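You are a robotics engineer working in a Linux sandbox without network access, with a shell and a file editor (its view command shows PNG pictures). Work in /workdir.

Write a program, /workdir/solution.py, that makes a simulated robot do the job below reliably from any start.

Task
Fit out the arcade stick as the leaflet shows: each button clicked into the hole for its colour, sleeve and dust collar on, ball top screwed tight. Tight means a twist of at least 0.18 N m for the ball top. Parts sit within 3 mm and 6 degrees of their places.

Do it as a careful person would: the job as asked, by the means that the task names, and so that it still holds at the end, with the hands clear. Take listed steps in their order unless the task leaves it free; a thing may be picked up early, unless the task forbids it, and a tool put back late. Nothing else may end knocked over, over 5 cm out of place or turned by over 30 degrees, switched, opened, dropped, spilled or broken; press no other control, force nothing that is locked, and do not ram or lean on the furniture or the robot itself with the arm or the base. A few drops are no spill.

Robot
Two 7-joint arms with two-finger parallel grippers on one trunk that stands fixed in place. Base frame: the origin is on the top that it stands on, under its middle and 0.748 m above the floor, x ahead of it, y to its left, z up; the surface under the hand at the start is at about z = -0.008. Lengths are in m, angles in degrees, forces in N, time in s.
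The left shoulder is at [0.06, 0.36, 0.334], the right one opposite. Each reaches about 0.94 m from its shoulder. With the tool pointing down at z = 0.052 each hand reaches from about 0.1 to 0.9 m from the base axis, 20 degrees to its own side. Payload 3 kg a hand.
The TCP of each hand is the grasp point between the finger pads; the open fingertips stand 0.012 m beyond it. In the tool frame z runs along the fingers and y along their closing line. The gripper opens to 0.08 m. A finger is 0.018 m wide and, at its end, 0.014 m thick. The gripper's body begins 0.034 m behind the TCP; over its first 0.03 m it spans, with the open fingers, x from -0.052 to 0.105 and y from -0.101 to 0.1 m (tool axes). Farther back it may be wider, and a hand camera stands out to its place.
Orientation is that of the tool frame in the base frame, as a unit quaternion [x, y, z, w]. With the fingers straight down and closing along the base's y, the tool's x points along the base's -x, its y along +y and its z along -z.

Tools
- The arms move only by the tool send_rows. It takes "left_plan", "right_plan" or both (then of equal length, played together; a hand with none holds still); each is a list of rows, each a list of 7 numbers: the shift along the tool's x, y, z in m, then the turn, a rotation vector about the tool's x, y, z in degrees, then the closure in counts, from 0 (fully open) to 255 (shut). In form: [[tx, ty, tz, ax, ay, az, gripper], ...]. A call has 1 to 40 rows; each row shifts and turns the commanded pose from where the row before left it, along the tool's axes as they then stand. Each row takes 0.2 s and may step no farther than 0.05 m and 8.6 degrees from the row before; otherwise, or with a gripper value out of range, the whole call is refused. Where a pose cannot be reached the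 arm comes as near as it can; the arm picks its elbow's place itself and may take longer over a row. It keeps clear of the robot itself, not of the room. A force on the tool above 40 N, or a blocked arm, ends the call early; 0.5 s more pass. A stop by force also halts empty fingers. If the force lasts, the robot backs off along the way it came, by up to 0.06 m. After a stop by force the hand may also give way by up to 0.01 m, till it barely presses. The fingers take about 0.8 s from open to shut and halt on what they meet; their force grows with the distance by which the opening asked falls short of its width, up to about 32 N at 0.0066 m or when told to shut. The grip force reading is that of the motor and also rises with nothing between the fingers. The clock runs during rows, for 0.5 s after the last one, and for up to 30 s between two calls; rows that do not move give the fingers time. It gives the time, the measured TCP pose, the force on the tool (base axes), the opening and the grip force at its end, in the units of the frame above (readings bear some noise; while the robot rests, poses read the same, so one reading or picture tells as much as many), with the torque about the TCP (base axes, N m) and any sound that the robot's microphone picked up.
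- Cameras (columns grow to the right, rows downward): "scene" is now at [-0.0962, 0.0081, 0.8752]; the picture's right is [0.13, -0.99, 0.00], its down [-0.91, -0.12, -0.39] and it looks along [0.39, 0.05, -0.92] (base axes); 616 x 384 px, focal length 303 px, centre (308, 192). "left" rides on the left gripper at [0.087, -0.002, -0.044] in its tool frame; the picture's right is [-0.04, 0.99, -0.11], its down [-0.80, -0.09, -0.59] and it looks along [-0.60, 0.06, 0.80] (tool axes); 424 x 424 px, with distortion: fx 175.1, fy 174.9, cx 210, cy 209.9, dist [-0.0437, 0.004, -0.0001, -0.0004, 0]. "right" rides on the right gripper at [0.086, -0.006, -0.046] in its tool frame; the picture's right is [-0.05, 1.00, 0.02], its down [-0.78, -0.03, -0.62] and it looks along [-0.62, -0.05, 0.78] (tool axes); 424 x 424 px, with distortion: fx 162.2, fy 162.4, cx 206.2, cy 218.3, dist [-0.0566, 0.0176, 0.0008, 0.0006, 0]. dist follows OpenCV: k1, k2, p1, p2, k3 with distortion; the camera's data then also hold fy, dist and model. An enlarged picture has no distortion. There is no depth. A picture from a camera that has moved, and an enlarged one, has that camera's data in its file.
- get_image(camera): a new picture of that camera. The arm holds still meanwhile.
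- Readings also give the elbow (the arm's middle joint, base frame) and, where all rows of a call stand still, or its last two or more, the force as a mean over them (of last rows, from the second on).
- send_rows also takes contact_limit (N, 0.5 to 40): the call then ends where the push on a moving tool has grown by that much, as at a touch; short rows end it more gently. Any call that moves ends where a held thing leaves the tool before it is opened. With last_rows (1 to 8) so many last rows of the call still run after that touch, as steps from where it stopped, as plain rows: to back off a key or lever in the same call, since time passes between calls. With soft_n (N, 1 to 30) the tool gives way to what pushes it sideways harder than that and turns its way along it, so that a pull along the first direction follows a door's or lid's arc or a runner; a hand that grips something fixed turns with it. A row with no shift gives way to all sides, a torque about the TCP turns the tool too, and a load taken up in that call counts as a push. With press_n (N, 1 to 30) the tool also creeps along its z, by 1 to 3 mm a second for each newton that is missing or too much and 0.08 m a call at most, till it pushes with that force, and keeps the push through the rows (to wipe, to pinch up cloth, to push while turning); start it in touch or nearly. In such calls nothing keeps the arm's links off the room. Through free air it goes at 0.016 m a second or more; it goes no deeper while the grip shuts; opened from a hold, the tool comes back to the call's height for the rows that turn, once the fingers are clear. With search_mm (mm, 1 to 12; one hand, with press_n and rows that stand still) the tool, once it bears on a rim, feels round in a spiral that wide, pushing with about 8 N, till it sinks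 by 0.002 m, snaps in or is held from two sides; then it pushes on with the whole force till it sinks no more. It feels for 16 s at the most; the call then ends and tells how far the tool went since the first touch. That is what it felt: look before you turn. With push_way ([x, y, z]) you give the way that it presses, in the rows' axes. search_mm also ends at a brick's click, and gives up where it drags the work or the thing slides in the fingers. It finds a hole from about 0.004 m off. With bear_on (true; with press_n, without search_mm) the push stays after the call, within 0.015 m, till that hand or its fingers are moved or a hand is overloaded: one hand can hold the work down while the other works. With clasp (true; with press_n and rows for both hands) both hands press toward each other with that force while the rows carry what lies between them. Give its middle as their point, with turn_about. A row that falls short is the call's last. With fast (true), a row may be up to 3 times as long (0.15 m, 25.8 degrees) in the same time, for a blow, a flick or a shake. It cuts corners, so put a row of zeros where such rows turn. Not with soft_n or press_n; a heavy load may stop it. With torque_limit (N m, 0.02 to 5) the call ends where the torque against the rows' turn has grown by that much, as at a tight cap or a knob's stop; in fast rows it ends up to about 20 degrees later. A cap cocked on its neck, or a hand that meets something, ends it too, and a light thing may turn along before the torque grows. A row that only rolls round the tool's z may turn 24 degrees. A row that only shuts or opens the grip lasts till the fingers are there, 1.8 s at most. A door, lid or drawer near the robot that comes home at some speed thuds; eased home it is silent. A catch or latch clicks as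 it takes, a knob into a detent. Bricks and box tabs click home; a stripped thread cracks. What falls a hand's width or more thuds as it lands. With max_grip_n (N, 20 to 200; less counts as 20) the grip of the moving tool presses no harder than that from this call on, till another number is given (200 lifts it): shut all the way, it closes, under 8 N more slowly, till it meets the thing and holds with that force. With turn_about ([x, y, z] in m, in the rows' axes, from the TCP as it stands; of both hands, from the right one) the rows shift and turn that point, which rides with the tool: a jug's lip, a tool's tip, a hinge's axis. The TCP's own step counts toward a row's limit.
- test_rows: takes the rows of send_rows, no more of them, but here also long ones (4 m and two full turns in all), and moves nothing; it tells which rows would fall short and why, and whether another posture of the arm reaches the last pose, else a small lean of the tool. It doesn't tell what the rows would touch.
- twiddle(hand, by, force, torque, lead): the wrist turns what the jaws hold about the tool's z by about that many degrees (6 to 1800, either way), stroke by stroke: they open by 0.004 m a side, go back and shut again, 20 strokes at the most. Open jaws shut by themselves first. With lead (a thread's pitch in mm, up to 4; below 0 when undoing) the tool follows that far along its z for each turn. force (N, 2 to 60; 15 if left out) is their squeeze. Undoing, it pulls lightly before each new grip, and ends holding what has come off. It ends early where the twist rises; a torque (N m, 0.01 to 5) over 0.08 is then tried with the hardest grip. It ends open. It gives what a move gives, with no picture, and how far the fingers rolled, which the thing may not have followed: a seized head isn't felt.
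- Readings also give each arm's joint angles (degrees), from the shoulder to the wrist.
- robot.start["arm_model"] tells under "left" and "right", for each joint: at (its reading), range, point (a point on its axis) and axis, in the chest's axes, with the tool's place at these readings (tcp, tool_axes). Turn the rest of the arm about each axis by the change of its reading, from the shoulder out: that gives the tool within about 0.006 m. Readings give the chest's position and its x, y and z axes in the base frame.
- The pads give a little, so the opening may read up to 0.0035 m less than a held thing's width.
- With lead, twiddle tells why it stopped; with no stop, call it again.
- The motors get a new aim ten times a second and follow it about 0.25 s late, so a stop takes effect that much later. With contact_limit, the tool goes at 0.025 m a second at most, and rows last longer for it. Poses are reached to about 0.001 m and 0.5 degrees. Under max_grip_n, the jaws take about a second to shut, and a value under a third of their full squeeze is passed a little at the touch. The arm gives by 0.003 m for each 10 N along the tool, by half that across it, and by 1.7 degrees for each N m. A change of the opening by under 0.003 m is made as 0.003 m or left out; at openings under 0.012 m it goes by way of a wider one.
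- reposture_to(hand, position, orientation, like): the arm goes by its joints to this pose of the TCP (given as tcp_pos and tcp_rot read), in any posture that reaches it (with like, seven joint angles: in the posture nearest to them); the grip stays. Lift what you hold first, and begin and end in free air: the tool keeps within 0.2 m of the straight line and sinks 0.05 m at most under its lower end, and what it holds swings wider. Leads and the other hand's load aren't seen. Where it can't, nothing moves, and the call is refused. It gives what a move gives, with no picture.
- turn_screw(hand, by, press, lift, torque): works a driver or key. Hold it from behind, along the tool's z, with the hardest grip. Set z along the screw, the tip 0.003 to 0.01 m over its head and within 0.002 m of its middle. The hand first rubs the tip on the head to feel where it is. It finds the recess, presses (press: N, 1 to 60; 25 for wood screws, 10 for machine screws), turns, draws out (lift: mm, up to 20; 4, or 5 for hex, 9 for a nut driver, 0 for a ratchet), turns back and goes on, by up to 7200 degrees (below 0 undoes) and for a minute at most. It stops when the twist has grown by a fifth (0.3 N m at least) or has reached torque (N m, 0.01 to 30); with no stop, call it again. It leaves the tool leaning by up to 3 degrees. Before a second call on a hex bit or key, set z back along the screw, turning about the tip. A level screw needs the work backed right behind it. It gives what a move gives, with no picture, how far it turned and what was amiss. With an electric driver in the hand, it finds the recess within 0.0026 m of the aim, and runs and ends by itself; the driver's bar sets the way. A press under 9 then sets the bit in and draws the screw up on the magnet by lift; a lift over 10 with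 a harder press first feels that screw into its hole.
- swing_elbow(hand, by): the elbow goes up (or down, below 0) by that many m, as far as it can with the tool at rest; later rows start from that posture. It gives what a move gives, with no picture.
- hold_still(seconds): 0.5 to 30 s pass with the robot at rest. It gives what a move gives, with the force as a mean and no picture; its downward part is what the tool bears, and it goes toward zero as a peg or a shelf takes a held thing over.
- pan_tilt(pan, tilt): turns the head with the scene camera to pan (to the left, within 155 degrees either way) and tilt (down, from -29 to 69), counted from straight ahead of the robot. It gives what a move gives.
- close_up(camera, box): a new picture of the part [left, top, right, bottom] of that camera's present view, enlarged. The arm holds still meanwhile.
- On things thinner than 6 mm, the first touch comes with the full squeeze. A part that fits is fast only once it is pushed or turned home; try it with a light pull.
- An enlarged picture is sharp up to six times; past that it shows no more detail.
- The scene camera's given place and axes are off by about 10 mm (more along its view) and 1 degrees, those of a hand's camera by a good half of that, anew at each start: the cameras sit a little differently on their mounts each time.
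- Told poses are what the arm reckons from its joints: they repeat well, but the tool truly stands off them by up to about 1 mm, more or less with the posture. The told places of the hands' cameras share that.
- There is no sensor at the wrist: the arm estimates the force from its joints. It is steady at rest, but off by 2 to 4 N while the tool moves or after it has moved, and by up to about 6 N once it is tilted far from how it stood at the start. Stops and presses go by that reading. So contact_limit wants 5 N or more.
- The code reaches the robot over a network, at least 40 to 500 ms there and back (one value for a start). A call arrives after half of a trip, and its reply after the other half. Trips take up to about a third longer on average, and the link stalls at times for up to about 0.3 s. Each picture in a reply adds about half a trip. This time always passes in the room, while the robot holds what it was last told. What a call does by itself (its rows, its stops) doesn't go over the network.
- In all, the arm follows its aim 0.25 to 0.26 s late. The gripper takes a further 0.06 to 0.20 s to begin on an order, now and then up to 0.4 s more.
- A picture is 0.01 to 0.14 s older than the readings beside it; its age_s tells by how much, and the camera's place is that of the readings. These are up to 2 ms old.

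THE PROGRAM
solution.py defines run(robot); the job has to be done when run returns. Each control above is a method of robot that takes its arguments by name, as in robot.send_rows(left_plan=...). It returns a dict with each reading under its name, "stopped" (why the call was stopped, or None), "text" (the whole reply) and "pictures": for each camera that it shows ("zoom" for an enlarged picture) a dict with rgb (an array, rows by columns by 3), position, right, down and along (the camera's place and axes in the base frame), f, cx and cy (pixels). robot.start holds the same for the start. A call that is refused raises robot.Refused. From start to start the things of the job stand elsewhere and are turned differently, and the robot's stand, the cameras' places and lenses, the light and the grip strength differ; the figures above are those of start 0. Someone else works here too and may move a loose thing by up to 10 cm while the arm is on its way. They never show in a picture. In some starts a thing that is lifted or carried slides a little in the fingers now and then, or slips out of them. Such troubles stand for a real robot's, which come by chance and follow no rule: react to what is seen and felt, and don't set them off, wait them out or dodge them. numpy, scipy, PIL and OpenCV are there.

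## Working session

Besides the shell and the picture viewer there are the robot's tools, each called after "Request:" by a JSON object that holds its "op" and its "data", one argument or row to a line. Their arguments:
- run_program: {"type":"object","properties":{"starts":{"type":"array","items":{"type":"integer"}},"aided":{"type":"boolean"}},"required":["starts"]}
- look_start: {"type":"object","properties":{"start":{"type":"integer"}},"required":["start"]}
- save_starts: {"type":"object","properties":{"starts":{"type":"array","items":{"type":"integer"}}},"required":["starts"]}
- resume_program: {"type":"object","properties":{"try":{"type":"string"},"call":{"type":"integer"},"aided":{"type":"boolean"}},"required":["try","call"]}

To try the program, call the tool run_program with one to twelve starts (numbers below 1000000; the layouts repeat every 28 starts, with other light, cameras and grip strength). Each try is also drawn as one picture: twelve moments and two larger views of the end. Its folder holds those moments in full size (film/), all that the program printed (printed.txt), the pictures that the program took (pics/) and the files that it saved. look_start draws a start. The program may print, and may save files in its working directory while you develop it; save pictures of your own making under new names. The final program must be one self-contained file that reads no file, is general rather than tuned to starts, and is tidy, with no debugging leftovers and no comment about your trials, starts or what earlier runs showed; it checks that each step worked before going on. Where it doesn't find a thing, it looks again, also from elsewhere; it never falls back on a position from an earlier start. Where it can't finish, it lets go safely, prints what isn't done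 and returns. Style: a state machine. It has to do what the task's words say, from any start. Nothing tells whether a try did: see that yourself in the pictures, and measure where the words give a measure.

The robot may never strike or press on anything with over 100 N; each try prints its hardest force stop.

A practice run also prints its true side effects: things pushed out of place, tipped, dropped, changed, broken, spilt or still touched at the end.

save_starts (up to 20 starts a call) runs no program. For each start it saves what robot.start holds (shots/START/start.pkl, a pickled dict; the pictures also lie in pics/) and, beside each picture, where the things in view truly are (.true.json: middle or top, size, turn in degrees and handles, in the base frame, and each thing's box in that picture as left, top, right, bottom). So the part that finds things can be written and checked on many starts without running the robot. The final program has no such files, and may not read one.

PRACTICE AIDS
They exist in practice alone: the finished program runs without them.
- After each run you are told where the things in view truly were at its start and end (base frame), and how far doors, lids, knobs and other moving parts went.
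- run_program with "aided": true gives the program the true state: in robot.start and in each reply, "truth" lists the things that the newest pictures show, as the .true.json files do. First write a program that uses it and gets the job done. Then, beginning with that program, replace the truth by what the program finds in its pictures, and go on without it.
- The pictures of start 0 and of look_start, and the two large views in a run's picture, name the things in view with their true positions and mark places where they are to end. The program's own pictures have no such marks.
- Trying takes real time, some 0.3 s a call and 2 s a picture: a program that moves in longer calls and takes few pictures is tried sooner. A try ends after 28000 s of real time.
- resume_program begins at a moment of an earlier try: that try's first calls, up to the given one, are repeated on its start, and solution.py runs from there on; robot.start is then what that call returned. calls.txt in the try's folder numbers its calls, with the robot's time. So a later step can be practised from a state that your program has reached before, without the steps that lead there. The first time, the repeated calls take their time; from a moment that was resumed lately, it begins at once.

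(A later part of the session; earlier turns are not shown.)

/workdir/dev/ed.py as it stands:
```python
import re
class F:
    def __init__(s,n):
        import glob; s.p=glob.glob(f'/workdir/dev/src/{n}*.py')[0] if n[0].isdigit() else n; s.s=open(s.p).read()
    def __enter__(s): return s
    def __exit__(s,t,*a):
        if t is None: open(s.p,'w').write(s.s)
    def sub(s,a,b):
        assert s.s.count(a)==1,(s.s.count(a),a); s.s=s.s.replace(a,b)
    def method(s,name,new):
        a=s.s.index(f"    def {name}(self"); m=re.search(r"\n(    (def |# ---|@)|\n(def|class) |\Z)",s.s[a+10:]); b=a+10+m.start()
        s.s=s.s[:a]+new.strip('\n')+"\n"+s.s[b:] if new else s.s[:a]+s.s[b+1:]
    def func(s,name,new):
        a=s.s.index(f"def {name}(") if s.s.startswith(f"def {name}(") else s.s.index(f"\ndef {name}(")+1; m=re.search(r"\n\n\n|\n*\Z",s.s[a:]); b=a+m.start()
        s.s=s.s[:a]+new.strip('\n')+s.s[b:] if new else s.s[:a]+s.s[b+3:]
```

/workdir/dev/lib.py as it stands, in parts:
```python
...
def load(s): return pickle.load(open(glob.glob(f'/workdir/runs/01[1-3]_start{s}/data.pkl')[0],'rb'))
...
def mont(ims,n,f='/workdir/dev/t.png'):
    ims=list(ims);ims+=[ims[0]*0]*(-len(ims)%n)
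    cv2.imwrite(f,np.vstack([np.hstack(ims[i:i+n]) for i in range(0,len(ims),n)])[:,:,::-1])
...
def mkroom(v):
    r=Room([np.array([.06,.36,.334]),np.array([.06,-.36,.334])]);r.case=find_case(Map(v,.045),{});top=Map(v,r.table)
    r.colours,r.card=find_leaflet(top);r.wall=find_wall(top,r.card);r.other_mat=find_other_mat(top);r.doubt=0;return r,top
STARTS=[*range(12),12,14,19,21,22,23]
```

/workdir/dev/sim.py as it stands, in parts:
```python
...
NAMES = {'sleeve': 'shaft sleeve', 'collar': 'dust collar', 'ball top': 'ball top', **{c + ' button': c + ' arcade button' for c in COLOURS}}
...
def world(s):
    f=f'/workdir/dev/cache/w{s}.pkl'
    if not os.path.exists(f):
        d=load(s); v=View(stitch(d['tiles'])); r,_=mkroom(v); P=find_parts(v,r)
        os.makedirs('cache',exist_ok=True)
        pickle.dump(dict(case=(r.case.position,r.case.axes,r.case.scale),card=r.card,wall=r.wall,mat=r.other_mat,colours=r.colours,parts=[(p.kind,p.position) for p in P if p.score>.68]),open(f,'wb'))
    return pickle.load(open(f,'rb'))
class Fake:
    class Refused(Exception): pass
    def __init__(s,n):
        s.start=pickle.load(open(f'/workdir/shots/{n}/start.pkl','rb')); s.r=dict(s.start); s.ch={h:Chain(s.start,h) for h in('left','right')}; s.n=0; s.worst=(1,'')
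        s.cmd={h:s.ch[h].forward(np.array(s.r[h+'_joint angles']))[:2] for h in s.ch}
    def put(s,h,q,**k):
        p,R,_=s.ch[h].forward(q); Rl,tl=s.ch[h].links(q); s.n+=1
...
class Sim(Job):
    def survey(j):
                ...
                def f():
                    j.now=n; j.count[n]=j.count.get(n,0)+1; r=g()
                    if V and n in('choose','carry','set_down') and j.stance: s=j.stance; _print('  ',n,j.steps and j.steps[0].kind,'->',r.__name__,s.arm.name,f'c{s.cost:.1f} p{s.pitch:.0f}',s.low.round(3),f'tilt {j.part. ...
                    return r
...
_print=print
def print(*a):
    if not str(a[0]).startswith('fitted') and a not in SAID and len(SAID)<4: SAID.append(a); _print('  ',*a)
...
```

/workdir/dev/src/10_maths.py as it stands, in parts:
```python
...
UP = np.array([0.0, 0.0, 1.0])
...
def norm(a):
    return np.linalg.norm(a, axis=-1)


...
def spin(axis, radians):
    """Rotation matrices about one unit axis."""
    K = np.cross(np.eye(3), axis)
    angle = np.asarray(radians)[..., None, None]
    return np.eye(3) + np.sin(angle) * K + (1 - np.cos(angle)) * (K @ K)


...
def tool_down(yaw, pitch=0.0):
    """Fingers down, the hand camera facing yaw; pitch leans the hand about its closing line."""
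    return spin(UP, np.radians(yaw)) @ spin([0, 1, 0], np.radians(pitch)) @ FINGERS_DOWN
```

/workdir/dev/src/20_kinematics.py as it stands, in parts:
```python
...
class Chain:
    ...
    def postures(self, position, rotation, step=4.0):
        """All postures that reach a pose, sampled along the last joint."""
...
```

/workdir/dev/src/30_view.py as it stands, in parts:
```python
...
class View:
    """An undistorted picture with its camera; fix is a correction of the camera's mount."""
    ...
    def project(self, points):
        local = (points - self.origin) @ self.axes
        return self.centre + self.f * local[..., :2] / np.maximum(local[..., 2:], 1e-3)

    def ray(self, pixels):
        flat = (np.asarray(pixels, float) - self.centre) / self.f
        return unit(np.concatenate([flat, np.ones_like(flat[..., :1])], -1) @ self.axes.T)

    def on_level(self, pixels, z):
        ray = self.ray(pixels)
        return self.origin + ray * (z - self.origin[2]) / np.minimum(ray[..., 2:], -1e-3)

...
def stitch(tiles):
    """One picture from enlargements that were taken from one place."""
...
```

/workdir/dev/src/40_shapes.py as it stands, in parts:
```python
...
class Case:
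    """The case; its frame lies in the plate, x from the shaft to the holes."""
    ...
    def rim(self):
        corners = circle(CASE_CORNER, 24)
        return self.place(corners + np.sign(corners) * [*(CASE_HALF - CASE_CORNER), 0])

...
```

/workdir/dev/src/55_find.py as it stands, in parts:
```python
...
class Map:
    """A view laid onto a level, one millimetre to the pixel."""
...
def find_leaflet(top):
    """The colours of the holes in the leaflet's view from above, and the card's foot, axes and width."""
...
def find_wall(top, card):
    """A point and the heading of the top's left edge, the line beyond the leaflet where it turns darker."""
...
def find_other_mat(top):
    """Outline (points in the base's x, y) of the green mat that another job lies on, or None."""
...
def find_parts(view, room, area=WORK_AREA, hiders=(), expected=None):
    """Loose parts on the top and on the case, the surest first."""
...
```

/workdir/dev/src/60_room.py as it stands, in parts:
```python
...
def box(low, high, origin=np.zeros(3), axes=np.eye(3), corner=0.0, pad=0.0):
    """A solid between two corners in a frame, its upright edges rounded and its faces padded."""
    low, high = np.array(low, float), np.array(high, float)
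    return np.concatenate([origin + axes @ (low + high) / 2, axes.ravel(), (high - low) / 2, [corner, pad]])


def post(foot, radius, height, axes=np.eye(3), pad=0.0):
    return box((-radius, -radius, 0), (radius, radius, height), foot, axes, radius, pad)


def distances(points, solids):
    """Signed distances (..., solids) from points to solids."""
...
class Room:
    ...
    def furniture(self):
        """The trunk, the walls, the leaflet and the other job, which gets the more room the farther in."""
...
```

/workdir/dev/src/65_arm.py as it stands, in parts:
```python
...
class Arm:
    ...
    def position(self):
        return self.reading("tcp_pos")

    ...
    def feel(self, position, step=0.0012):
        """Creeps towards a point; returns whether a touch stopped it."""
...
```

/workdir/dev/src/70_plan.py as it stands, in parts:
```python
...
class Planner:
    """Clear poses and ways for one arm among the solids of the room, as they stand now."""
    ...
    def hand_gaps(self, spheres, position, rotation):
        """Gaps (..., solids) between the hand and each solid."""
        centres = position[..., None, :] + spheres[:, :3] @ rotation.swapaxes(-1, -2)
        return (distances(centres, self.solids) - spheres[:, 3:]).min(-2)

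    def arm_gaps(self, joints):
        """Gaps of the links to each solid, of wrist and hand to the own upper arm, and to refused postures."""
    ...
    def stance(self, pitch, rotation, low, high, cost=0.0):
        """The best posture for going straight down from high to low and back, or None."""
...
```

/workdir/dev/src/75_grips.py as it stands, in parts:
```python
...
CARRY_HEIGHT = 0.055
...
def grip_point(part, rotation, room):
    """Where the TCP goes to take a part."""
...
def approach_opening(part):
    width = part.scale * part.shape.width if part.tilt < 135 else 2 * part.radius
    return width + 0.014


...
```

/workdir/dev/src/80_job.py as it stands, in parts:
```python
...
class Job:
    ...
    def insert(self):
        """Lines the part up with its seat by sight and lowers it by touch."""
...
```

View /workdir/dev/t.png

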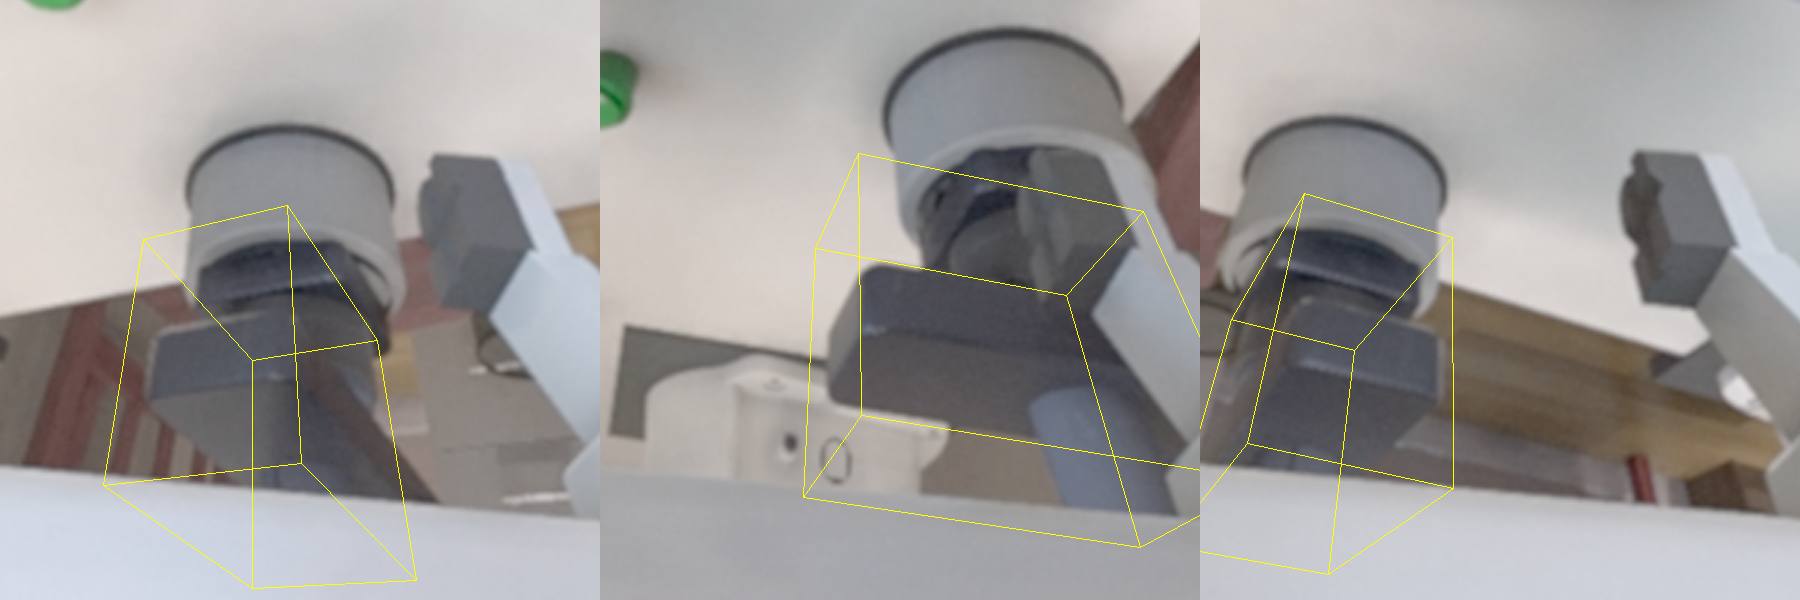

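```bash
cd /workdir/dev && python - <<'P'
from lib import *
V=[View(pickle.load(open(f'../runs/023_start6/m{i}.pkl','rb'))) for i in range(3)]
def tri(obs):
    A=0;b=0
    for i,(u,v) in obs:
        r=V[i].ray((np.array([u,v])+450)/3-.5); M=np.eye(3)-np.outer(r,r); A=A+M; b=b+M@V[i].origin
    p=np.linalg.solve(A,b); return (p*1e3).round(0),[((V[i].project(p)+.5)*3-450-uv).round(0) for i,uv in obs]
print('front top left ',tri([(0,(150,400)),(1,(232,400)),(2,(82,365))]))
print('front top right',tri([(0,(293,377)),(1,(262,333)),(2,(238,395))]))
print('front low left ',tri([(0,(158,333)),(1,(228,335)),(2,(95,303))]))
print('front low right',tri([(0,(297,315)),(1,(265,268)),(2,(242,328))]))
P
```

```text
front top left  (array([69., 24., 99.]), [array([-3.,  0.]), array([2., 1.]), array([ 3., -2.])])
front top right (array([ 73., -26., 100.]), [array([-6., -1.]), array([ 3., -5.]), array([3., 5.])])
front low left  (array([70., 23., 81.]), [array([-4.,  3.]), array([3., 1.]), array([ 5., -4.])])
front low right (array([ 72., -27.,  83.]), [array([-8., -3.]), array([ 2., -8.]), array([ 2., 10.])])
```

```bash
cd /workdir/dev && python - <<'P'
from ed import F
with F('60') as f:
    f.sub("""    solids = [post(-0.02 * UP, 0.055, 0.07), box((-0.03, -0.03, 0.05), (0.075, 0.03, 0.12)),
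              post(0.1 * UP, 0.022, 0.9, spin([0, 1, 0], -0.22))]""","""    solids = [post(-0.02 * UP, 0.055, 0.07), post(0.05 * UP, 0.042, 0.03),
              box((-0.04, -0.025, 0.08), (0.071, 0.025, 0.1)), post(0.1 * UP, 0.022, 0.9, spin([0, 1, 0], -0.22))]""")
with F('80') as f:
    f.sub("""        if not arm.feel(self.stance.low + 0.012 * UP, self.stance.rotation, step=0.004):
            arm.feel(self.stance.low, self.stance.rotation)
""","""        if not arm.feel(self.stance.low + 0.012 * UP, 0.004):
            arm.feel(self.stance.low)
""")
P
export OMP_NUM_THREADS=1; time python sim.py 2>&1 | tail -40
```

```text
1 ok [7, 7] calls 336 (0.0018, 'insert') {'set_down': 0, 'screw': 1, 'stroke': 17, 'recover': 0} 30s
0 ok [7, 7] calls 327 (0.0021, 'insert') {'set_down': 0, 'screw': 1, 'stroke': 17, 'recover': 0} 34s
   SEARCH 2 Step(kind='sleeve', hole=None) [(array([0.022, 0.063, 0.012]), 0)]
   not done: sleeve
   not done: collar
   not done: ball top
2 LEFT 3 [7, 7] calls 219 (0.0032, 'grasp') {'set_down': 0, 'screw': 0, 'stroke': 0, 'recover': 1} 27s
3 ok [7, 7] calls 335 (0.0016, 'grasp') {'set_down': 0, 'screw': 1, 'stroke': 17, 'recover': 0} 24s
4 ok [7, 7] calls 338 (0.0022, 'insert') {'set_down': 0, 'screw': 1, 'stroke': 17, 'recover': 0} 30s
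5 ok [7, 7] calls 347 (0.0017, 'insert') {'set_down': 0, 'screw': 1, 'stroke': 17, 'recover': 0} 31s
6 ok [7, 7] calls 332 (0.0018, 'insert') {'set_down': 0, 'screw': 2, 'stroke': 17, 'recover': 0} 24s
7 ok [7, 7] calls 326 (0.0023, 'insert') {'set_down': 0, 'screw': 1, 'stroke': 18, 'recover': 0} 24s
8 ok [7, 7] calls 323 (0.0021, 'insert') {'set_down': 0, 'screw': 1, 'stroke': 17, 'recover': 0} 27s
9 ok [7, 7] calls 314 (0.0018, 'insert') {'set_down': 0, 'screw': 1, 'stroke': 17, 'recover': 0} 27s
   approach: no clear way was found for the arm
   SEARCH 10 Step(kind='red button', hole=5) [(array([-0.013, -0.123,  0.003]), 0)]
   not done: red button in hole 6
   not done: green button in hole 5
   not done: sleeve
10 LEFT 5 [7, 7] calls 173 (0.0023, 'grasp') {'set_down': 0, 'screw': 0, 'stroke': 0, 'recover': 1} 22s
11 ok [7, 7] calls 328 (0.0019, 'grasp') {'set_down': 0, 'screw': 1, 'stroke': 17, 'recover': 0} 29s
12 ok [7, 7] calls 326 (-0.0027, 'finish') {'set_down': 0, 'screw': 1, 'stroke': 17, 'recover': 0} 22s
14 ok [7, 7] calls 344 (0.0021, 'insert') {'set_down': 0, 'screw': 1, 'stroke': 18, 'recover': 0} 30s
19 ok [7, 7] calls 326 (0.0019, 'insert') {'set_down': 0, 'screw': 1, 'stroke': 18, 'recover': 0} 30s
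21 ok [7, 7] calls 320 (0.0018, 'insert') {'set_down': 0, 'screw': 1, 'stroke': 17, 'recover': 0} 29s
22 ok [7, 7] calls 339 (0.0018, 'grasp') {'set_down': 0, 'screw': 1, 'stroke': 17, 'recover': 0} 31s
      joint limit tighten -36.09421619392964
      joint limit finish -36.09421619392964
23 ok [7, 7] calls 418 (0.0021, 'insert') {'set_down': 0, 'screw': 1, 'stroke': 36, 'recover': 0} 61s
real	4m49.899s
user	8m35.005s
sys	0m10.419s
```

```bash
cd /workdir/dev && python - <<'P'
import json,glob,numpy as np
for s in range(28):
    T={}
    for f in glob.glob(f'../shots/{s}/pics/*.true.json'):
        j=json.load(open(f))
        j=j if isinstance(j,list) else j.get('things',j)
        for t in j:
            T[(t['name'],tuple(t.get('centre',t.get('top',[0,0,0]))))]=t
    out=[]
    for (n,c),t in sorted(T.items()):
        if any(k in n for k in('arcade button','sleeve','collar','ball top')): out.append(f"{n[0] if 'button' in n else n.split()[-1][:2].upper()}({c[0]*100:.0f},{c[1]*100:.0f})")
        if 'case' in n: out.insert(0,f"CASE({c[0]*100:.0f},{c[1]*100:.0f})")
    print(s,' '.join(out))
P
```

```text
0 CASE(26,18) TO(43,-3) b(20,-12) b(22,-5) CO(32,-5) g(7,17) g(41,32) r(34,42) r(53,-14) y(24,-14) y(40,7)
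1 CASE(33,15) TO(36,37) b(14,4) b(16,21) CO(52,-4) g(26,38) g(36,-13) r(43,-8) r(53,-15) y(7,-16) y(22,-23)
2 CASE(26,8) TO(43,32) b(13,-16) b(32,-22) CO(39,-13) g(8,-21) g(32,-6) r(33,-17) r(50,-13) y(15,22) y(24,26)
3 CASE(31,6) TO(43,-5) b(16,-2) b(31,26) CO(47,13) g(42,-26) g(42,24) r(12,3) r(29,-21) SL(13,17) y(8,-6) y(46,-13)
4 CASE(32,22) TO(45,11) b(17,26) b(34,46) CO(49,26) g(16,-2) g(49,4) r(26,0) r(48,18) y(8,8) y(41,44)
5 CASE(23,-2) TO(35,18) b(32,26) b(40,7) CO(37,-25) g(21,-21) g(44,-15) r(13,-16) r(42,15) SL(38,2) y(42,-4) y(53,-15)
6 CASE(33,4) TO(45,37) b(29,22) b(48,-1) CO(57,-8) g(18,2) g(44,-22) r(23,-20) r(29,-17) y(22,27) y(49,4)
7 CASE(34,17) TO(18,7) b(30,-4) b(49,27) CO(48,1) g(50,-7) g(51,17) r(21,-8) r(50,8) y(16,15) y(54,-1)
8 CASE(29,17) TO(19,-6) b(7,-6) b(28,37) CO(50,-2) g(40,-14) g(42,14) r(4,17) r(10,18) SL(48,10) y(31,-16) y(39,-6)
9 CASE(32,14) TO(12,6) b(14,14) b(36,-14) CO(46,4) g(25,-6) g(37,36) r(14,20) r(50,-3) y(41,-13) y(44,13)
10 CASE(26,7) TO(12,-15) b(18,31) b(21,26) CO(31,-24) g(8,7) g(12,18) r(-2,-13) r(38,-24) y(12,2) y(39,22)
11 CASE(26,15) TO(52,-13) b(16,-17) b(35,-15) CO(35,-4) g(23,-15) g(33,28) r(17,-6) r(28,-8) SL(20,31) y(29,38) y(52,-2)
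12 CASE(30,2) TO(39,-15) b(8,-15) b(44,-16) CO(31,-14) g(26,-14) g(42,31) r(33,-24) r(33,26) SL(42,19) y(4,22) y(7,-8)
13 CASE(22,5) TO(42,5) b(26,-17) b(52,-22) CO(45,-18) g(33,-22) g(43,20) r(32,34) r(39,-22) y(28,27) y(39,-3)
14 CASE(32,3) TO(41,-19) b(17,-12) b(26,-19) CO(50,10) g(25,29) g(40,28) r(38,-25) r(50,-8) SL(7,-22) y(21,18) y(49,-1)
15 CASE(32,5) TO(22,-23) b(18,20) b(36,27) CO(59,-22) g(16,9) g(44,-8) r(31,-22) r(44,8) SL(40,-18) y(17,-7) y(25,-17)
16 CASE(30,10) TO(39,31) b(19,-14) b(46,-9) CO(44,-18) g(18,7) g(53,-10) r(9,14) r(45,10) SL(28,-18) y(45,17)
17 CASE(28,14) TO(42,19) b(30,-23) b(33,34) CO(30,-10) g(37,-11) g(41,29) r(8,20) r(46,0) y(17,16) y(46,-12)
18 CASE(31,5) TO(10,18) b(26,30) b(44,-10) CO(54,-7) g(15,4) g(38,26) r(40,-17) r(44,6) y(28,-20) y(35,-26)
19 CASE(29,15) TO(30,-10) b(21,34) b(22,-10) CO(47,14) g(14,-19) r(8,22) r(14,9) y(13,16) y(44,-6)
20 CASE(31,7) TO(15,-4) b(24,25) b(47,-2) CO(49,5) g(40,-13) g(42,20) r(8,-14) r(48,30) y(12,14) y(44,-15)
21 CASE(38,8) TO(13,20) b(20,28) b(36,25) CO(8,-8) g(48,-6) g(58,-20) r(16,-24) r(24,19) y(36,-19) y(38,-8)
22 CASE(25,8) TO(44,-0) b(23,-18) b(45,-6) CO(13,-26) g(7,18) g(23,-25) r(30,-25) r(39,23) SL(45,-27) y(36,30) y(49,-13)
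23 CASE(23,57) TO(43,30) b(42,36) b(46,6) CO(49,42) g(12,12) g(49,58) r(25,26) r(48,25) y(34,23) y(35,3)
24 CASE(33,8) TO(41,-21) b(29,43) b(30,-15) CO(52,-16) g(16,0) g(45,21) r(7,-14) r(34,30) y(36,-15) y(46,11)
25 CASE(29,10) TO(17,24) b(13,11) b(48,-11) CO(45,19) g(35,-16) g(43,-1) r(34,35) r(45,12) y(9,2) y(28,-18)
26 CASE(22,15) TO(19,32) b(38,-14) b(52,-6) CO(44,-13) g(24,-1) g(41,4) r(28,-6) r(44,23) SL(15,-4) y(26,31) y(38,34)
27 CASE(30,2) TO(43,4) b(11,-2) b(43,-5) CO(52,-11) g(18,22) g(39,-15) r(17,8) r(46,14) SL(47,-4) y(33,-20) y(49,-25)
```

```bash
cd /workdir/dev && cat ../runs/023_start6/printed.txt; python - <<'P'
from lib import *
for s in STARTS:
    d=load(s)
    print(s,[(t['centre']) for t in d['truth'] if 'sleeve' in t['name']])
d=load(2); v=View(stitch(d['tiles']))
u=v.project(np.array([.03,.04,.0])).astype(int)
im=(255*(v.picture['rgb']/255.)**.6).astype(np.uint8)
a=cv2.resize(cv2.getRectSubPix(im,(400,300),tuple(map(float,u))),None,fx=2,fy=2)
d=load(10); v=View(stitch(d['tiles']))
u=v.project(np.array([.03,-.08,.0])).astype(int)
im=(255*(v.picture['rgb']/255.)**.6).astype(np.uint8)
b=cv2.resize(cv2.getRectSubPix(im,(800,600),tuple(map(float,u))),None,fx=1,fy=1)
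mont([a,b],2)
P
```

```text
0 [262.9 -99.5 177.8]
1 [ 124.6 -196.5  178. ]
2 [277.4  68.3 178.6]
False [ 46.   -0.3 100.7] -0.030094775646924973
no stance
0 []
1 [[0.167, 0.131, 0.012]]
2 [[0.039, 0.067, 0.006]]
3 [[0.126, 0.171, 0.007]]
4 []
5 [[0.379, 0.02, 0.008]]
6 [[0.185, 0.24, 0.01]]
7 [[0.189, 0.372, 0.008]]
8 [[0.483, 0.101, 0.004]]
9 [[0.063, -0.113, 0.005]]
10 [[0.153, -0.193, 0.011]]
11 [[0.204, 0.312, 0.007]]
12 [[0.419, 0.187, 0.005]]
14 [[0.071, -0.221, 0.013]]
19 [[0.165, 0.005, 0.012]]
21 [[0.151, -0.069, 0.005]]
22 [[0.454, -0.27, 0.007]]
23 [[0.059, 0.223, 0.007]]
```

View /workdir/dev/t.png

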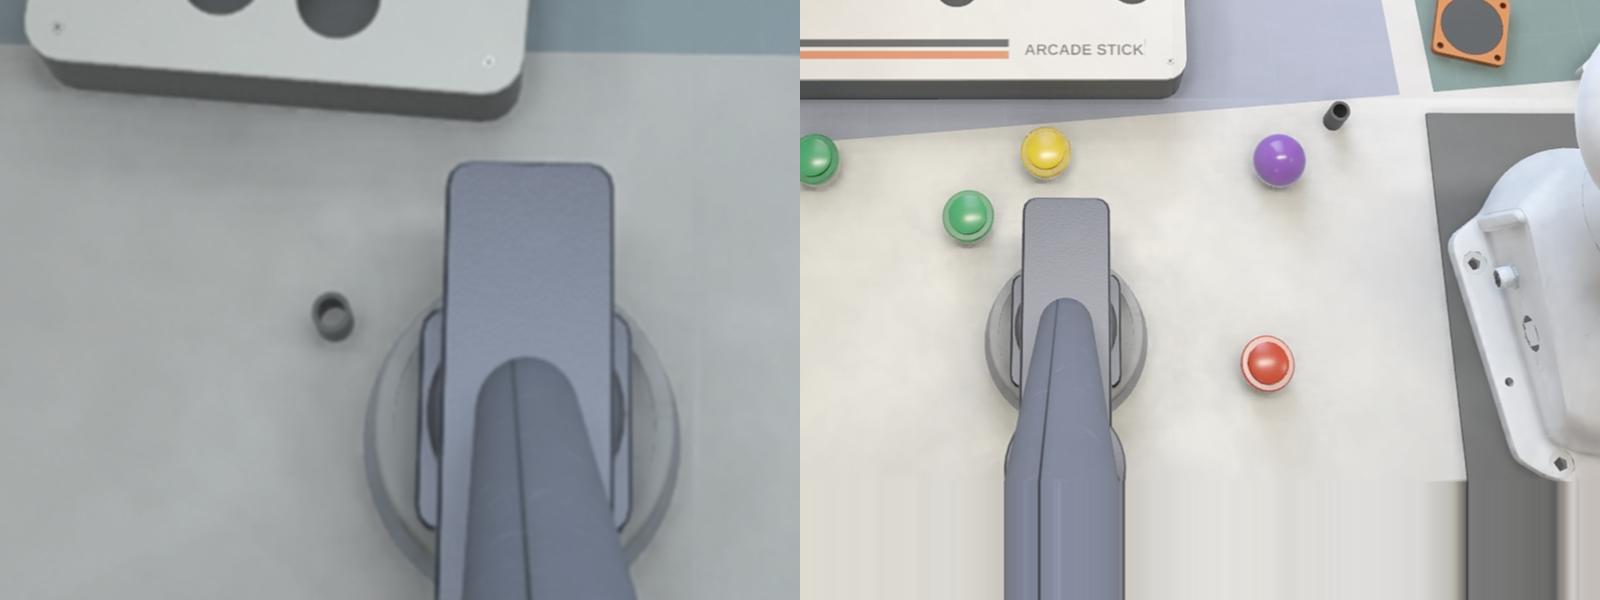

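```bash
cd /workdir/dev && python - <<'P'
from ed import F
with F('sim.py') as f:
    f.sub("""        os.makedirs('cache',exist_ok=True)
""","""        os.makedirs('cache',exist_ok=True)
        M=[(p,min([np.array(t['centre']) for t in d['truth'] if t['name']==NAMES[p.kind]],key=lambda c:norm(c-p.position),default=None)) for p in P if p.score>.68]
        M=[(v.project(p.position),c) for p,c in M if c is not None and norm((c-p.position)[:2])<.05]
        fix=least_squares(lambda x:np.r_[np.ravel([View(v.picture,x).project(c)-u for u,c in M]),x/.01],np.zeros(6)).x
        v=View(v.picture,fix); r,_=mkroom(v); T=[t for t in d['truth'] if 'case' in t['name']][0]; k=max(T['size'][:2])/.29
        tab=np.median([t['centre'][2]-.01365*k for t in d['truth'] if 'button' in t['name']]); c=r.case
        r.case=Case(v.on_level(v.project(c.position),tab+.05*k),c.axes,k); top=Map(v,r.table); r.colours,r.card=find_leaflet(top);r.wall=find_wall(top,r.card);r.other_mat=find_other_mat(top); P=find_parts(v,r)
        _print(s,'k',k,'tab',tab,len(P))
""")
P
rm cache/w*.pkl; export OMP_NUM_THREADS=1; python - <<'P'
from sim import *
for s in STARTS: world(s)
P
V=1 python sim.py 2 10 2>&1 | grep -v carry | tail -30
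```

```text
0 k 1.0448275862068965 tab -0.008261896551724138 10
1 k 0.9413793103448277 tab 0.00015017241379310098 11
2 k 1.0 tab -0.0066500000000000005 11
3 k 1.0551724137931036 tab -0.006403103448275865 11
4 k 1.0551724137931036 tab -0.009403103448275864 10
5 k 0.9344827586206897 tab -0.004755689655172415 10
6 k 0.9482758620689656 tab -0.0029439655172413814 11
7 k 1.0758620689655174 tab -0.005685517241379313 11
8 k 1.0 tab -0.008650000000000001 11
9 k 0.9655172413793105 tab -0.00717931034482759 11
10 k 1.0620689655172415 tab -0.0034972413793103486 11
11 k 1.0206896551724138 tab -0.00593241379310345 11
12 k 1.0482758620689656 tab -0.008308965517241381 11
14 k 1.0172413793103448 tab 0.00011465517241379328 11
19 k 0.9655172413793105 tab -0.00017931034482759033 11
21 k 0.9793103448275862 tab -0.008367586206896552 11
22 k 0.9482758620689656 tab -0.0049439655172413815 11
23 k 1.0448275862068965 tab -0.006261896551724138 11
   choose red button -> approach left c2.6 p0 [ 0.384 -0.235  0.023] tilt 0
   choose green button -> approach right c6.0 p10 [0.119 0.176 0.023] tilt 0
   choose blue button -> approach right c4.6 p0 [0.214 0.264 0.023] tilt 0
   choose yellow button -> approach right c5.0 p0 [0.393 0.217 0.023] tilt 0
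   choose blue button -> approach right c7.6 p-15 [0.174 0.308 0.023] tilt 0
   choose yellow button -> recover right c2.4 p0 [ 0.239 -0.046  0.073] tilt 0
   SEARCH 10 Step(kind='yellow button', hole=6) [(array([0.124, 0.015, 0.011]), 0)]
   not done: yellow button in hole 7
   not done: red button in hole 6
   not done: green button in hole 5
   not done: sleeve
10 LEFT 6 [7, 7] calls 152 (0.0025, 'grasp') {'set_down': 0, 'screw': 0, 'stroke': 0, 'recover': 1} 13s
   choose yellow button -> approach right c3.9 p0 [0.235 0.265 0.019] tilt 0
   choose green button -> approach right c3.4 p0 [ 0.326 -0.064  0.019] tilt 0
   choose blue button -> approach right c5.6 p0 [ 0.32  -0.218  0.019] tilt 0
   choose red button -> approach right c2.4 p0 [ 0.503 -0.131  0.019] tilt 0
   choose blue button -> approach left c6.7 p0 [ 0.133 -0.162  0.019] tilt 0
   choose red button -> approach left c9.4 p0 [ 0.334 -0.172  0.019] tilt 0
   choose yellow button -> approach right c11.9 p10 [0.154 0.222 0.019] tilt 0
   choose green button -> approach right c10.0 p-15 [ 0.078 -0.208  0.019] tilt 0
   choose sleeve -> recover right c1.4 p0 [0.268 0.104 0.066] tilt 0
   SEARCH 2 Step(kind='sleeve', hole=None) [(array([0.039, 0.067, 0.006]), 0)]
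   not done: sleeve
   not done: collar
   not done: ball top
2 LEFT 3 [7, 7] calls 218 (0.0034, 'grasp') {'set_down': 0, 'screw': 0, 'stroke': 0, 'recover': 1} 26s
```

Request:
{"op": "save_starts", "data": {
  "starts": [30,38]
}}

```text
shots/30: start.pkl, pics/000_scene.true.json, pics/000_right.true.json, pics/000_left.true.json
shots/38: start.pkl, pics/000_scene.true.json, pics/000_right.true.json, pics/000_left.true.json
```

```bash
cd /workdir/dev && cat > lay2.py <<'P'
import json,glob,sys,numpy as np
for s in sys.argv[1:]:
    T={}
    for f in glob.glob(f'../shots/{s}/pics/*.true.json'):
        j=json.load(open(f))
        j=j if isinstance(j,list) else j.get('things',j)
        for t in j:
            T[(t['name'],tuple(t.get('centre',t.get('top',[0,0,0]))))]=t
    out=[]
    for (n,c),t in sorted(T.items()):
        if any(k in n for k in('arcade button','sleeve','collar','ball top')): out.append(f"{n[0] if 'button' in n else n.split()[-1][:2].upper()}({c[0]*100:.0f},{c[1]*100:.0f})")
        if 'case' in n: out.insert(0,f"CASE({c[0]*100:.0f},{c[1]*100:.0f}){t['size']}")
    print(s,' '.join(out))
P
python lay2.py 2 30 10 38
```

```text
2 CASE(26,8)[0.29, 0.176, 0.084] TO(43,32) b(13,-16) b(32,-22) CO(39,-13) g(8,-21) g(32,-6) r(33,-17) r(50,-13) y(15,22) y(24,26)
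30 CASE(26,8)[0.29, 0.176, 0.084] TO(43,32) b(13,-16) b(32,-22) CO(39,-13) g(8,-21) g(32,-6) r(33,-17) r(50,-13) y(15,22) y(24,26)
10 CASE(26,7)[0.308, 0.187, 0.089] TO(12,-15) b(18,31) b(21,26) CO(31,-24) g(8,7) g(12,18) r(-2,-13) r(38,-24) y(12,2) y(39,22)
38 CASE(26,7)[0.308, 0.187, 0.089] TO(12,-15) b(18,31) b(21,26) CO(31,-24) g(8,7) g(12,18) r(-2,-13) r(38,-24) y(12,2) y(39,22)
```

```bash
cd /workdir/dev && cat > t_tight.py <<'P'
from sim import *
def mk(s):
    r=Fake(s); j=Sim(r); r.job=j; j.w=world(s); j.s=s; j.survey(); j.room.doubt=0; return j
def scan(j,part,lift=0,op=None):
    room=j.room; out=[]
    for arm in j.arms:
        P=Planner(arm,room,op or approach_opening(part),without=part)
        for pitch in range(-40,61,10):
            for yaw in range(0,360,5):
                R=tool_down(yaw,pitch); low=grip_point(part,R,room)+lift*UP; high=np.array([*low[:2],room.case.position[2]+CARRY_HEIGHT])
                g0=P.hand_gaps(P.hand,low,R); g=P.hand_gaps(P.hand,np.linspace(low,high,8),R).min(0)
                if g0.min()<-.002: continue
                q=arm.chain.postures(low,R,4)
                if not len(q): continue
                a=P.arm_gaps(q); b=a[a.min(1).argmax()]
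                out.append((min(g.min(),b.min()-.005),arm.name,pitch,yaw,'low',round(g0.min()*1e3,1),g0.argmin(),'way',round(g.min()*1e3,1),g.argmin(),'arm',round(b.min()*1e3,1),b.argmin()))
    for o in sorted(out,reverse=True)[:6]: _print('  ',*o[1:])
if __name__=='__main__':
    j=mk(10); j.room.case.fitted={h:'red' for h in (3,2,1,0,7)}
    p=min(j.room.parts,key=lambda p:norm(p.position-(.124,.015,0))); _print('10'); scan(j,p); _print('10 lift'); scan(j,p,.006)
    p.position[:2]=(.09,.02); j.room.parts=[p]; j.room.case.position[0]+=.03; _print('25'); scan(j,p); _print('25 lift'); scan(j,p,.006,.036)
    j=mk(2); j.room.case.fitted={h:'red' for h in range(8)}
    p=[p for p in j.room.parts if p.kind=='sleeve'][0]; j.room.parts=[p]; _print('2'); scan(j,p)
P
OMP_NUM_THREADS=1 python t_tight.py
```

```text
Traceback (most recent call last):
  File "/workdir/dev/t_tight.py", line 20, in <module>
    p=min(j.room.parts,key=lambda p:norm(p.position-(.124,.015,0))); _print('10'); scan(j,p); _print('10 lift'); scan(j,p,.006)
                                                                     ^^^^^^
NameError: name '_print' is not defined. Did you mean: 'print'?
```

```bash
cd /workdir/dev && sed -i 's/^from sim import \*/from sim import *\nfrom builtins import print as _print/' t_tight.py && OMP_NUM_THREADS=1 python t_tight.py
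```

```text
10
   right 0 220 low 0.8 18 way 0.8 18 arm 23.4 2
   right 0 215 low 0.8 18 way 0.8 18 arm 23.4 2
   right 0 210 low 0.8 18 way 0.8 18 arm 23.4 2
   right 0 205 low 0.8 18 way 0.8 18 arm 23.4 2
   right 0 200 low 0.8 18 way 0.8 18 arm 23.4 2
   right 0 160 low 0.8 18 way 0.8 18 arm 23.4 2
10 lift
   right 0 215 low 5.1 2 way 5.1 2 arm 27.8 2
   left 0 215 low 5.1 2 way 5.1 2 arm 27.8 2
   right 0 210 low 3.6 2 way 3.6 2 arm 27.8 2
   left 0 210 low 3.6 2 way 3.6 2 arm 27.8 2
   right 0 220 low 2.8 2 way 2.3 2 arm 27.8 2
   left 0 220 low 2.8 2 way 2.3 2 arm 27.8 2
25
   left 60 350 low 2.1 18 way -0.3 2 arm -13.1 18
   left 60 0 low 2.0 18 way 2.0 18 arm -13.1 18
   left 60 355 low 2.4 18 way 2.4 18 arm -13.1 18
   left 60 5 low 2.3 18 way 2.3 18 arm -13.1 18
   left 60 10 low 2.6 18 way 2.6 18 arm -13.1 18
   right 60 350 low 2.1 18 way -0.3 2 arm -13.2 18
25 lift
   right 50 0 low -1.6 2 way -1.6 2 arm 11.9 18
   left 50 0 low -1.6 2 way -1.6 2 arm 11.9 18
   right 50 5 low -1.7 2 way -1.7 2 arm 11.9 18
   left 50 5 low -1.7 2 way -1.7 2 arm 12.0 18
   left 60 345 low 0.1 18 way -1.4 2 arm -7.1 18
   left 60 0 low 2.0 18 way 2.0 18 arm -7.1 18
2
```

```bash
cd /workdir/dev && OMP_NUM_THREADS=1 python - <<'P'
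from t_tight import *
from builtins import print as _print
j=mk(2); j.room.case.fitted={h:'red' for h in range(8)}
p=[p for p in j.room.parts if p.kind=='sleeve'][0]; j.room.parts=[p]; room=j.room
P=Planner(j.arms[0],room,approach_opening(p),without=p)
for pitch in(-10,-20,-25):
  for yaw in (230,240,250,260,270):
    R=tool_down(yaw,pitch); low=grip_point(p,R,room)
    c=low+P.hand[:,:3]@R.T; g=distances(c,P.solids)-P.hand[:,3:]
    i,k=np.unravel_index(g.argmin(),g.shape); _print(pitch,yaw,round(g.min()*1e3,1),k,P.hand[i]*1e3)
_print(room.case.rim()[:,:2].min(0),len(room.furniture()))
P
```

```text
-10 230 -9.1 18 [ 94.  10. -43.  16.]
-10 240 -8.6 1 [-32.   0. -56.  22.]
-10 250 -8.1 1 [-32.   0. -56.  22.]
-10 260 -6.8 1 [-32.   0. -56.  22.]
-10 270 -4.6 1 [-32.   0. -56.  22.]
-20 230 -13.6 18 [ 94.  10. -56.  16.]
-20 240 -4.7 27 [ 16.5  88.5 -46.5  15.5]
-20 250 -11.7 27 [ 16.5  88.5 -46.5  15.5]
-20 260 -7.5 27 [ 16.5  88.5 -46.5  15.5]
-20 270 -3.9 18 [ 16.5  88.5 -46.5  15.5]
-25 230 -17.7 18 [ 94.  10. -69.  16.]
-25 240 -8.6 26 [ 16.5  88.5 -46.5  15.5]
-25 250 -14.6 27 [ 16.5  88.5 -46.5  15.5]
-25 260 -7.6 26 [ 16.5  88.5 -46.5  15.5]
-25 270 -6.8 18 [ 16.5  88.5 -46.5  15.5]
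[ 0.1105 -0.0138] 17
```

```bash
cd /workdir/dev && cat exp/e7.py | head -50; python - <<'P'
import json
for s in (25,):
    j=json.load(open(f'../shots/{s}/pics/000_scene.true.json')); j=j if isinstance(j,list) else j.get('things',j)
    for t in j:
        if 'case' in t['name'] or 'yellow a' in t['name']: print(t)
P
```

```text
def run(robot):
    b=B(robot); data={}
    b.call('send_rows',left_plan=[[0,0,-.04,0,0,0,0]]*3,right_plan=[[0,0,-.04,0,0,0,0]]*3)
    for h,s in (('left',1),('right',-1)):
        c=Chain(robot.start,h);p=np.array([.45,.36*s,.55]);Q=c.postures(p,ori(0),1); q=Q[np.argmin(np.abs(Q[:,2])+np.abs(Q[:,4]))]
        b.call('reposture_to',hand=h,position=p.tolist(),orientation=[0,1,0,0],like=q.tolist())
        if b.r['stopped'] or b.extra(b.r): b.show(h)
    b.call('pan_tilt',pan=0,tilt=66)
    r=robot.get_image(camera='scene');sc=r['pictures']['scene'];data['scene']=sc;T=list(r['truth'])
    U=np.array([proj(sc,[x,y,0]) for x,y in ((-.08,-.4),(-.08,.45),(.1,.8),(.95,.85),(.95,-.7),(.3,-.55))])
    lo=np.maximum(U.min(0),0);hi=np.minimum(U.max(0),[616,384])
    n=3
    w=max((hi-lo)/[616,384])/n*np.array([616,384])
    mid=np.clip((lo+hi)/2,n*w/2,[616,384]-n*w/2)
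    data['tiles']=[]
    for i in range(n):
        for j in range(n):
            a=mid+w*[j-n/2,i-n/2]
            r=robot.close_up(camera='scene',box=[float(v) for v in (*(a-1),*(a+w+1))]);data['tiles'].append(r['pictures']['zoom']);T+=r['truth']
    data['truth']=list({(t['name'],tuple(t['centre'])):t for t in T}.values())
    pickle.dump(data,open('data.pkl','wb'))
{'name': 'arcade stick case', 'centre': [0.287, 0.102, 0.034], 'size': [0.286, 0.174, 0.083], 'yaw': -91.0, 'tilt': 0, 'foot_top_z': [-0.007, 0.076], 'box': [242, 161, 325, 212]}
{'name': 'yellow arcade button', 'centre': [0.283, -0.183, 0.006], 'size': [0.033, 0.033, 0.027], 'yaw': -65.0, 'tilt': 0, 'foot_top_z': [-0.007, 0.02], 'box': [358, 186, 367, 195]}
{'name': 'yellow arcade button', 'centre': [0.09, 0.021, 0.006], 'size': [0.033, 0.033, 0.027], 'yaw': -127.0, 'tilt': 0, 'foot_top_z': [-0.007, 0.02], 'box': [300, 235, 309, 244]}
```

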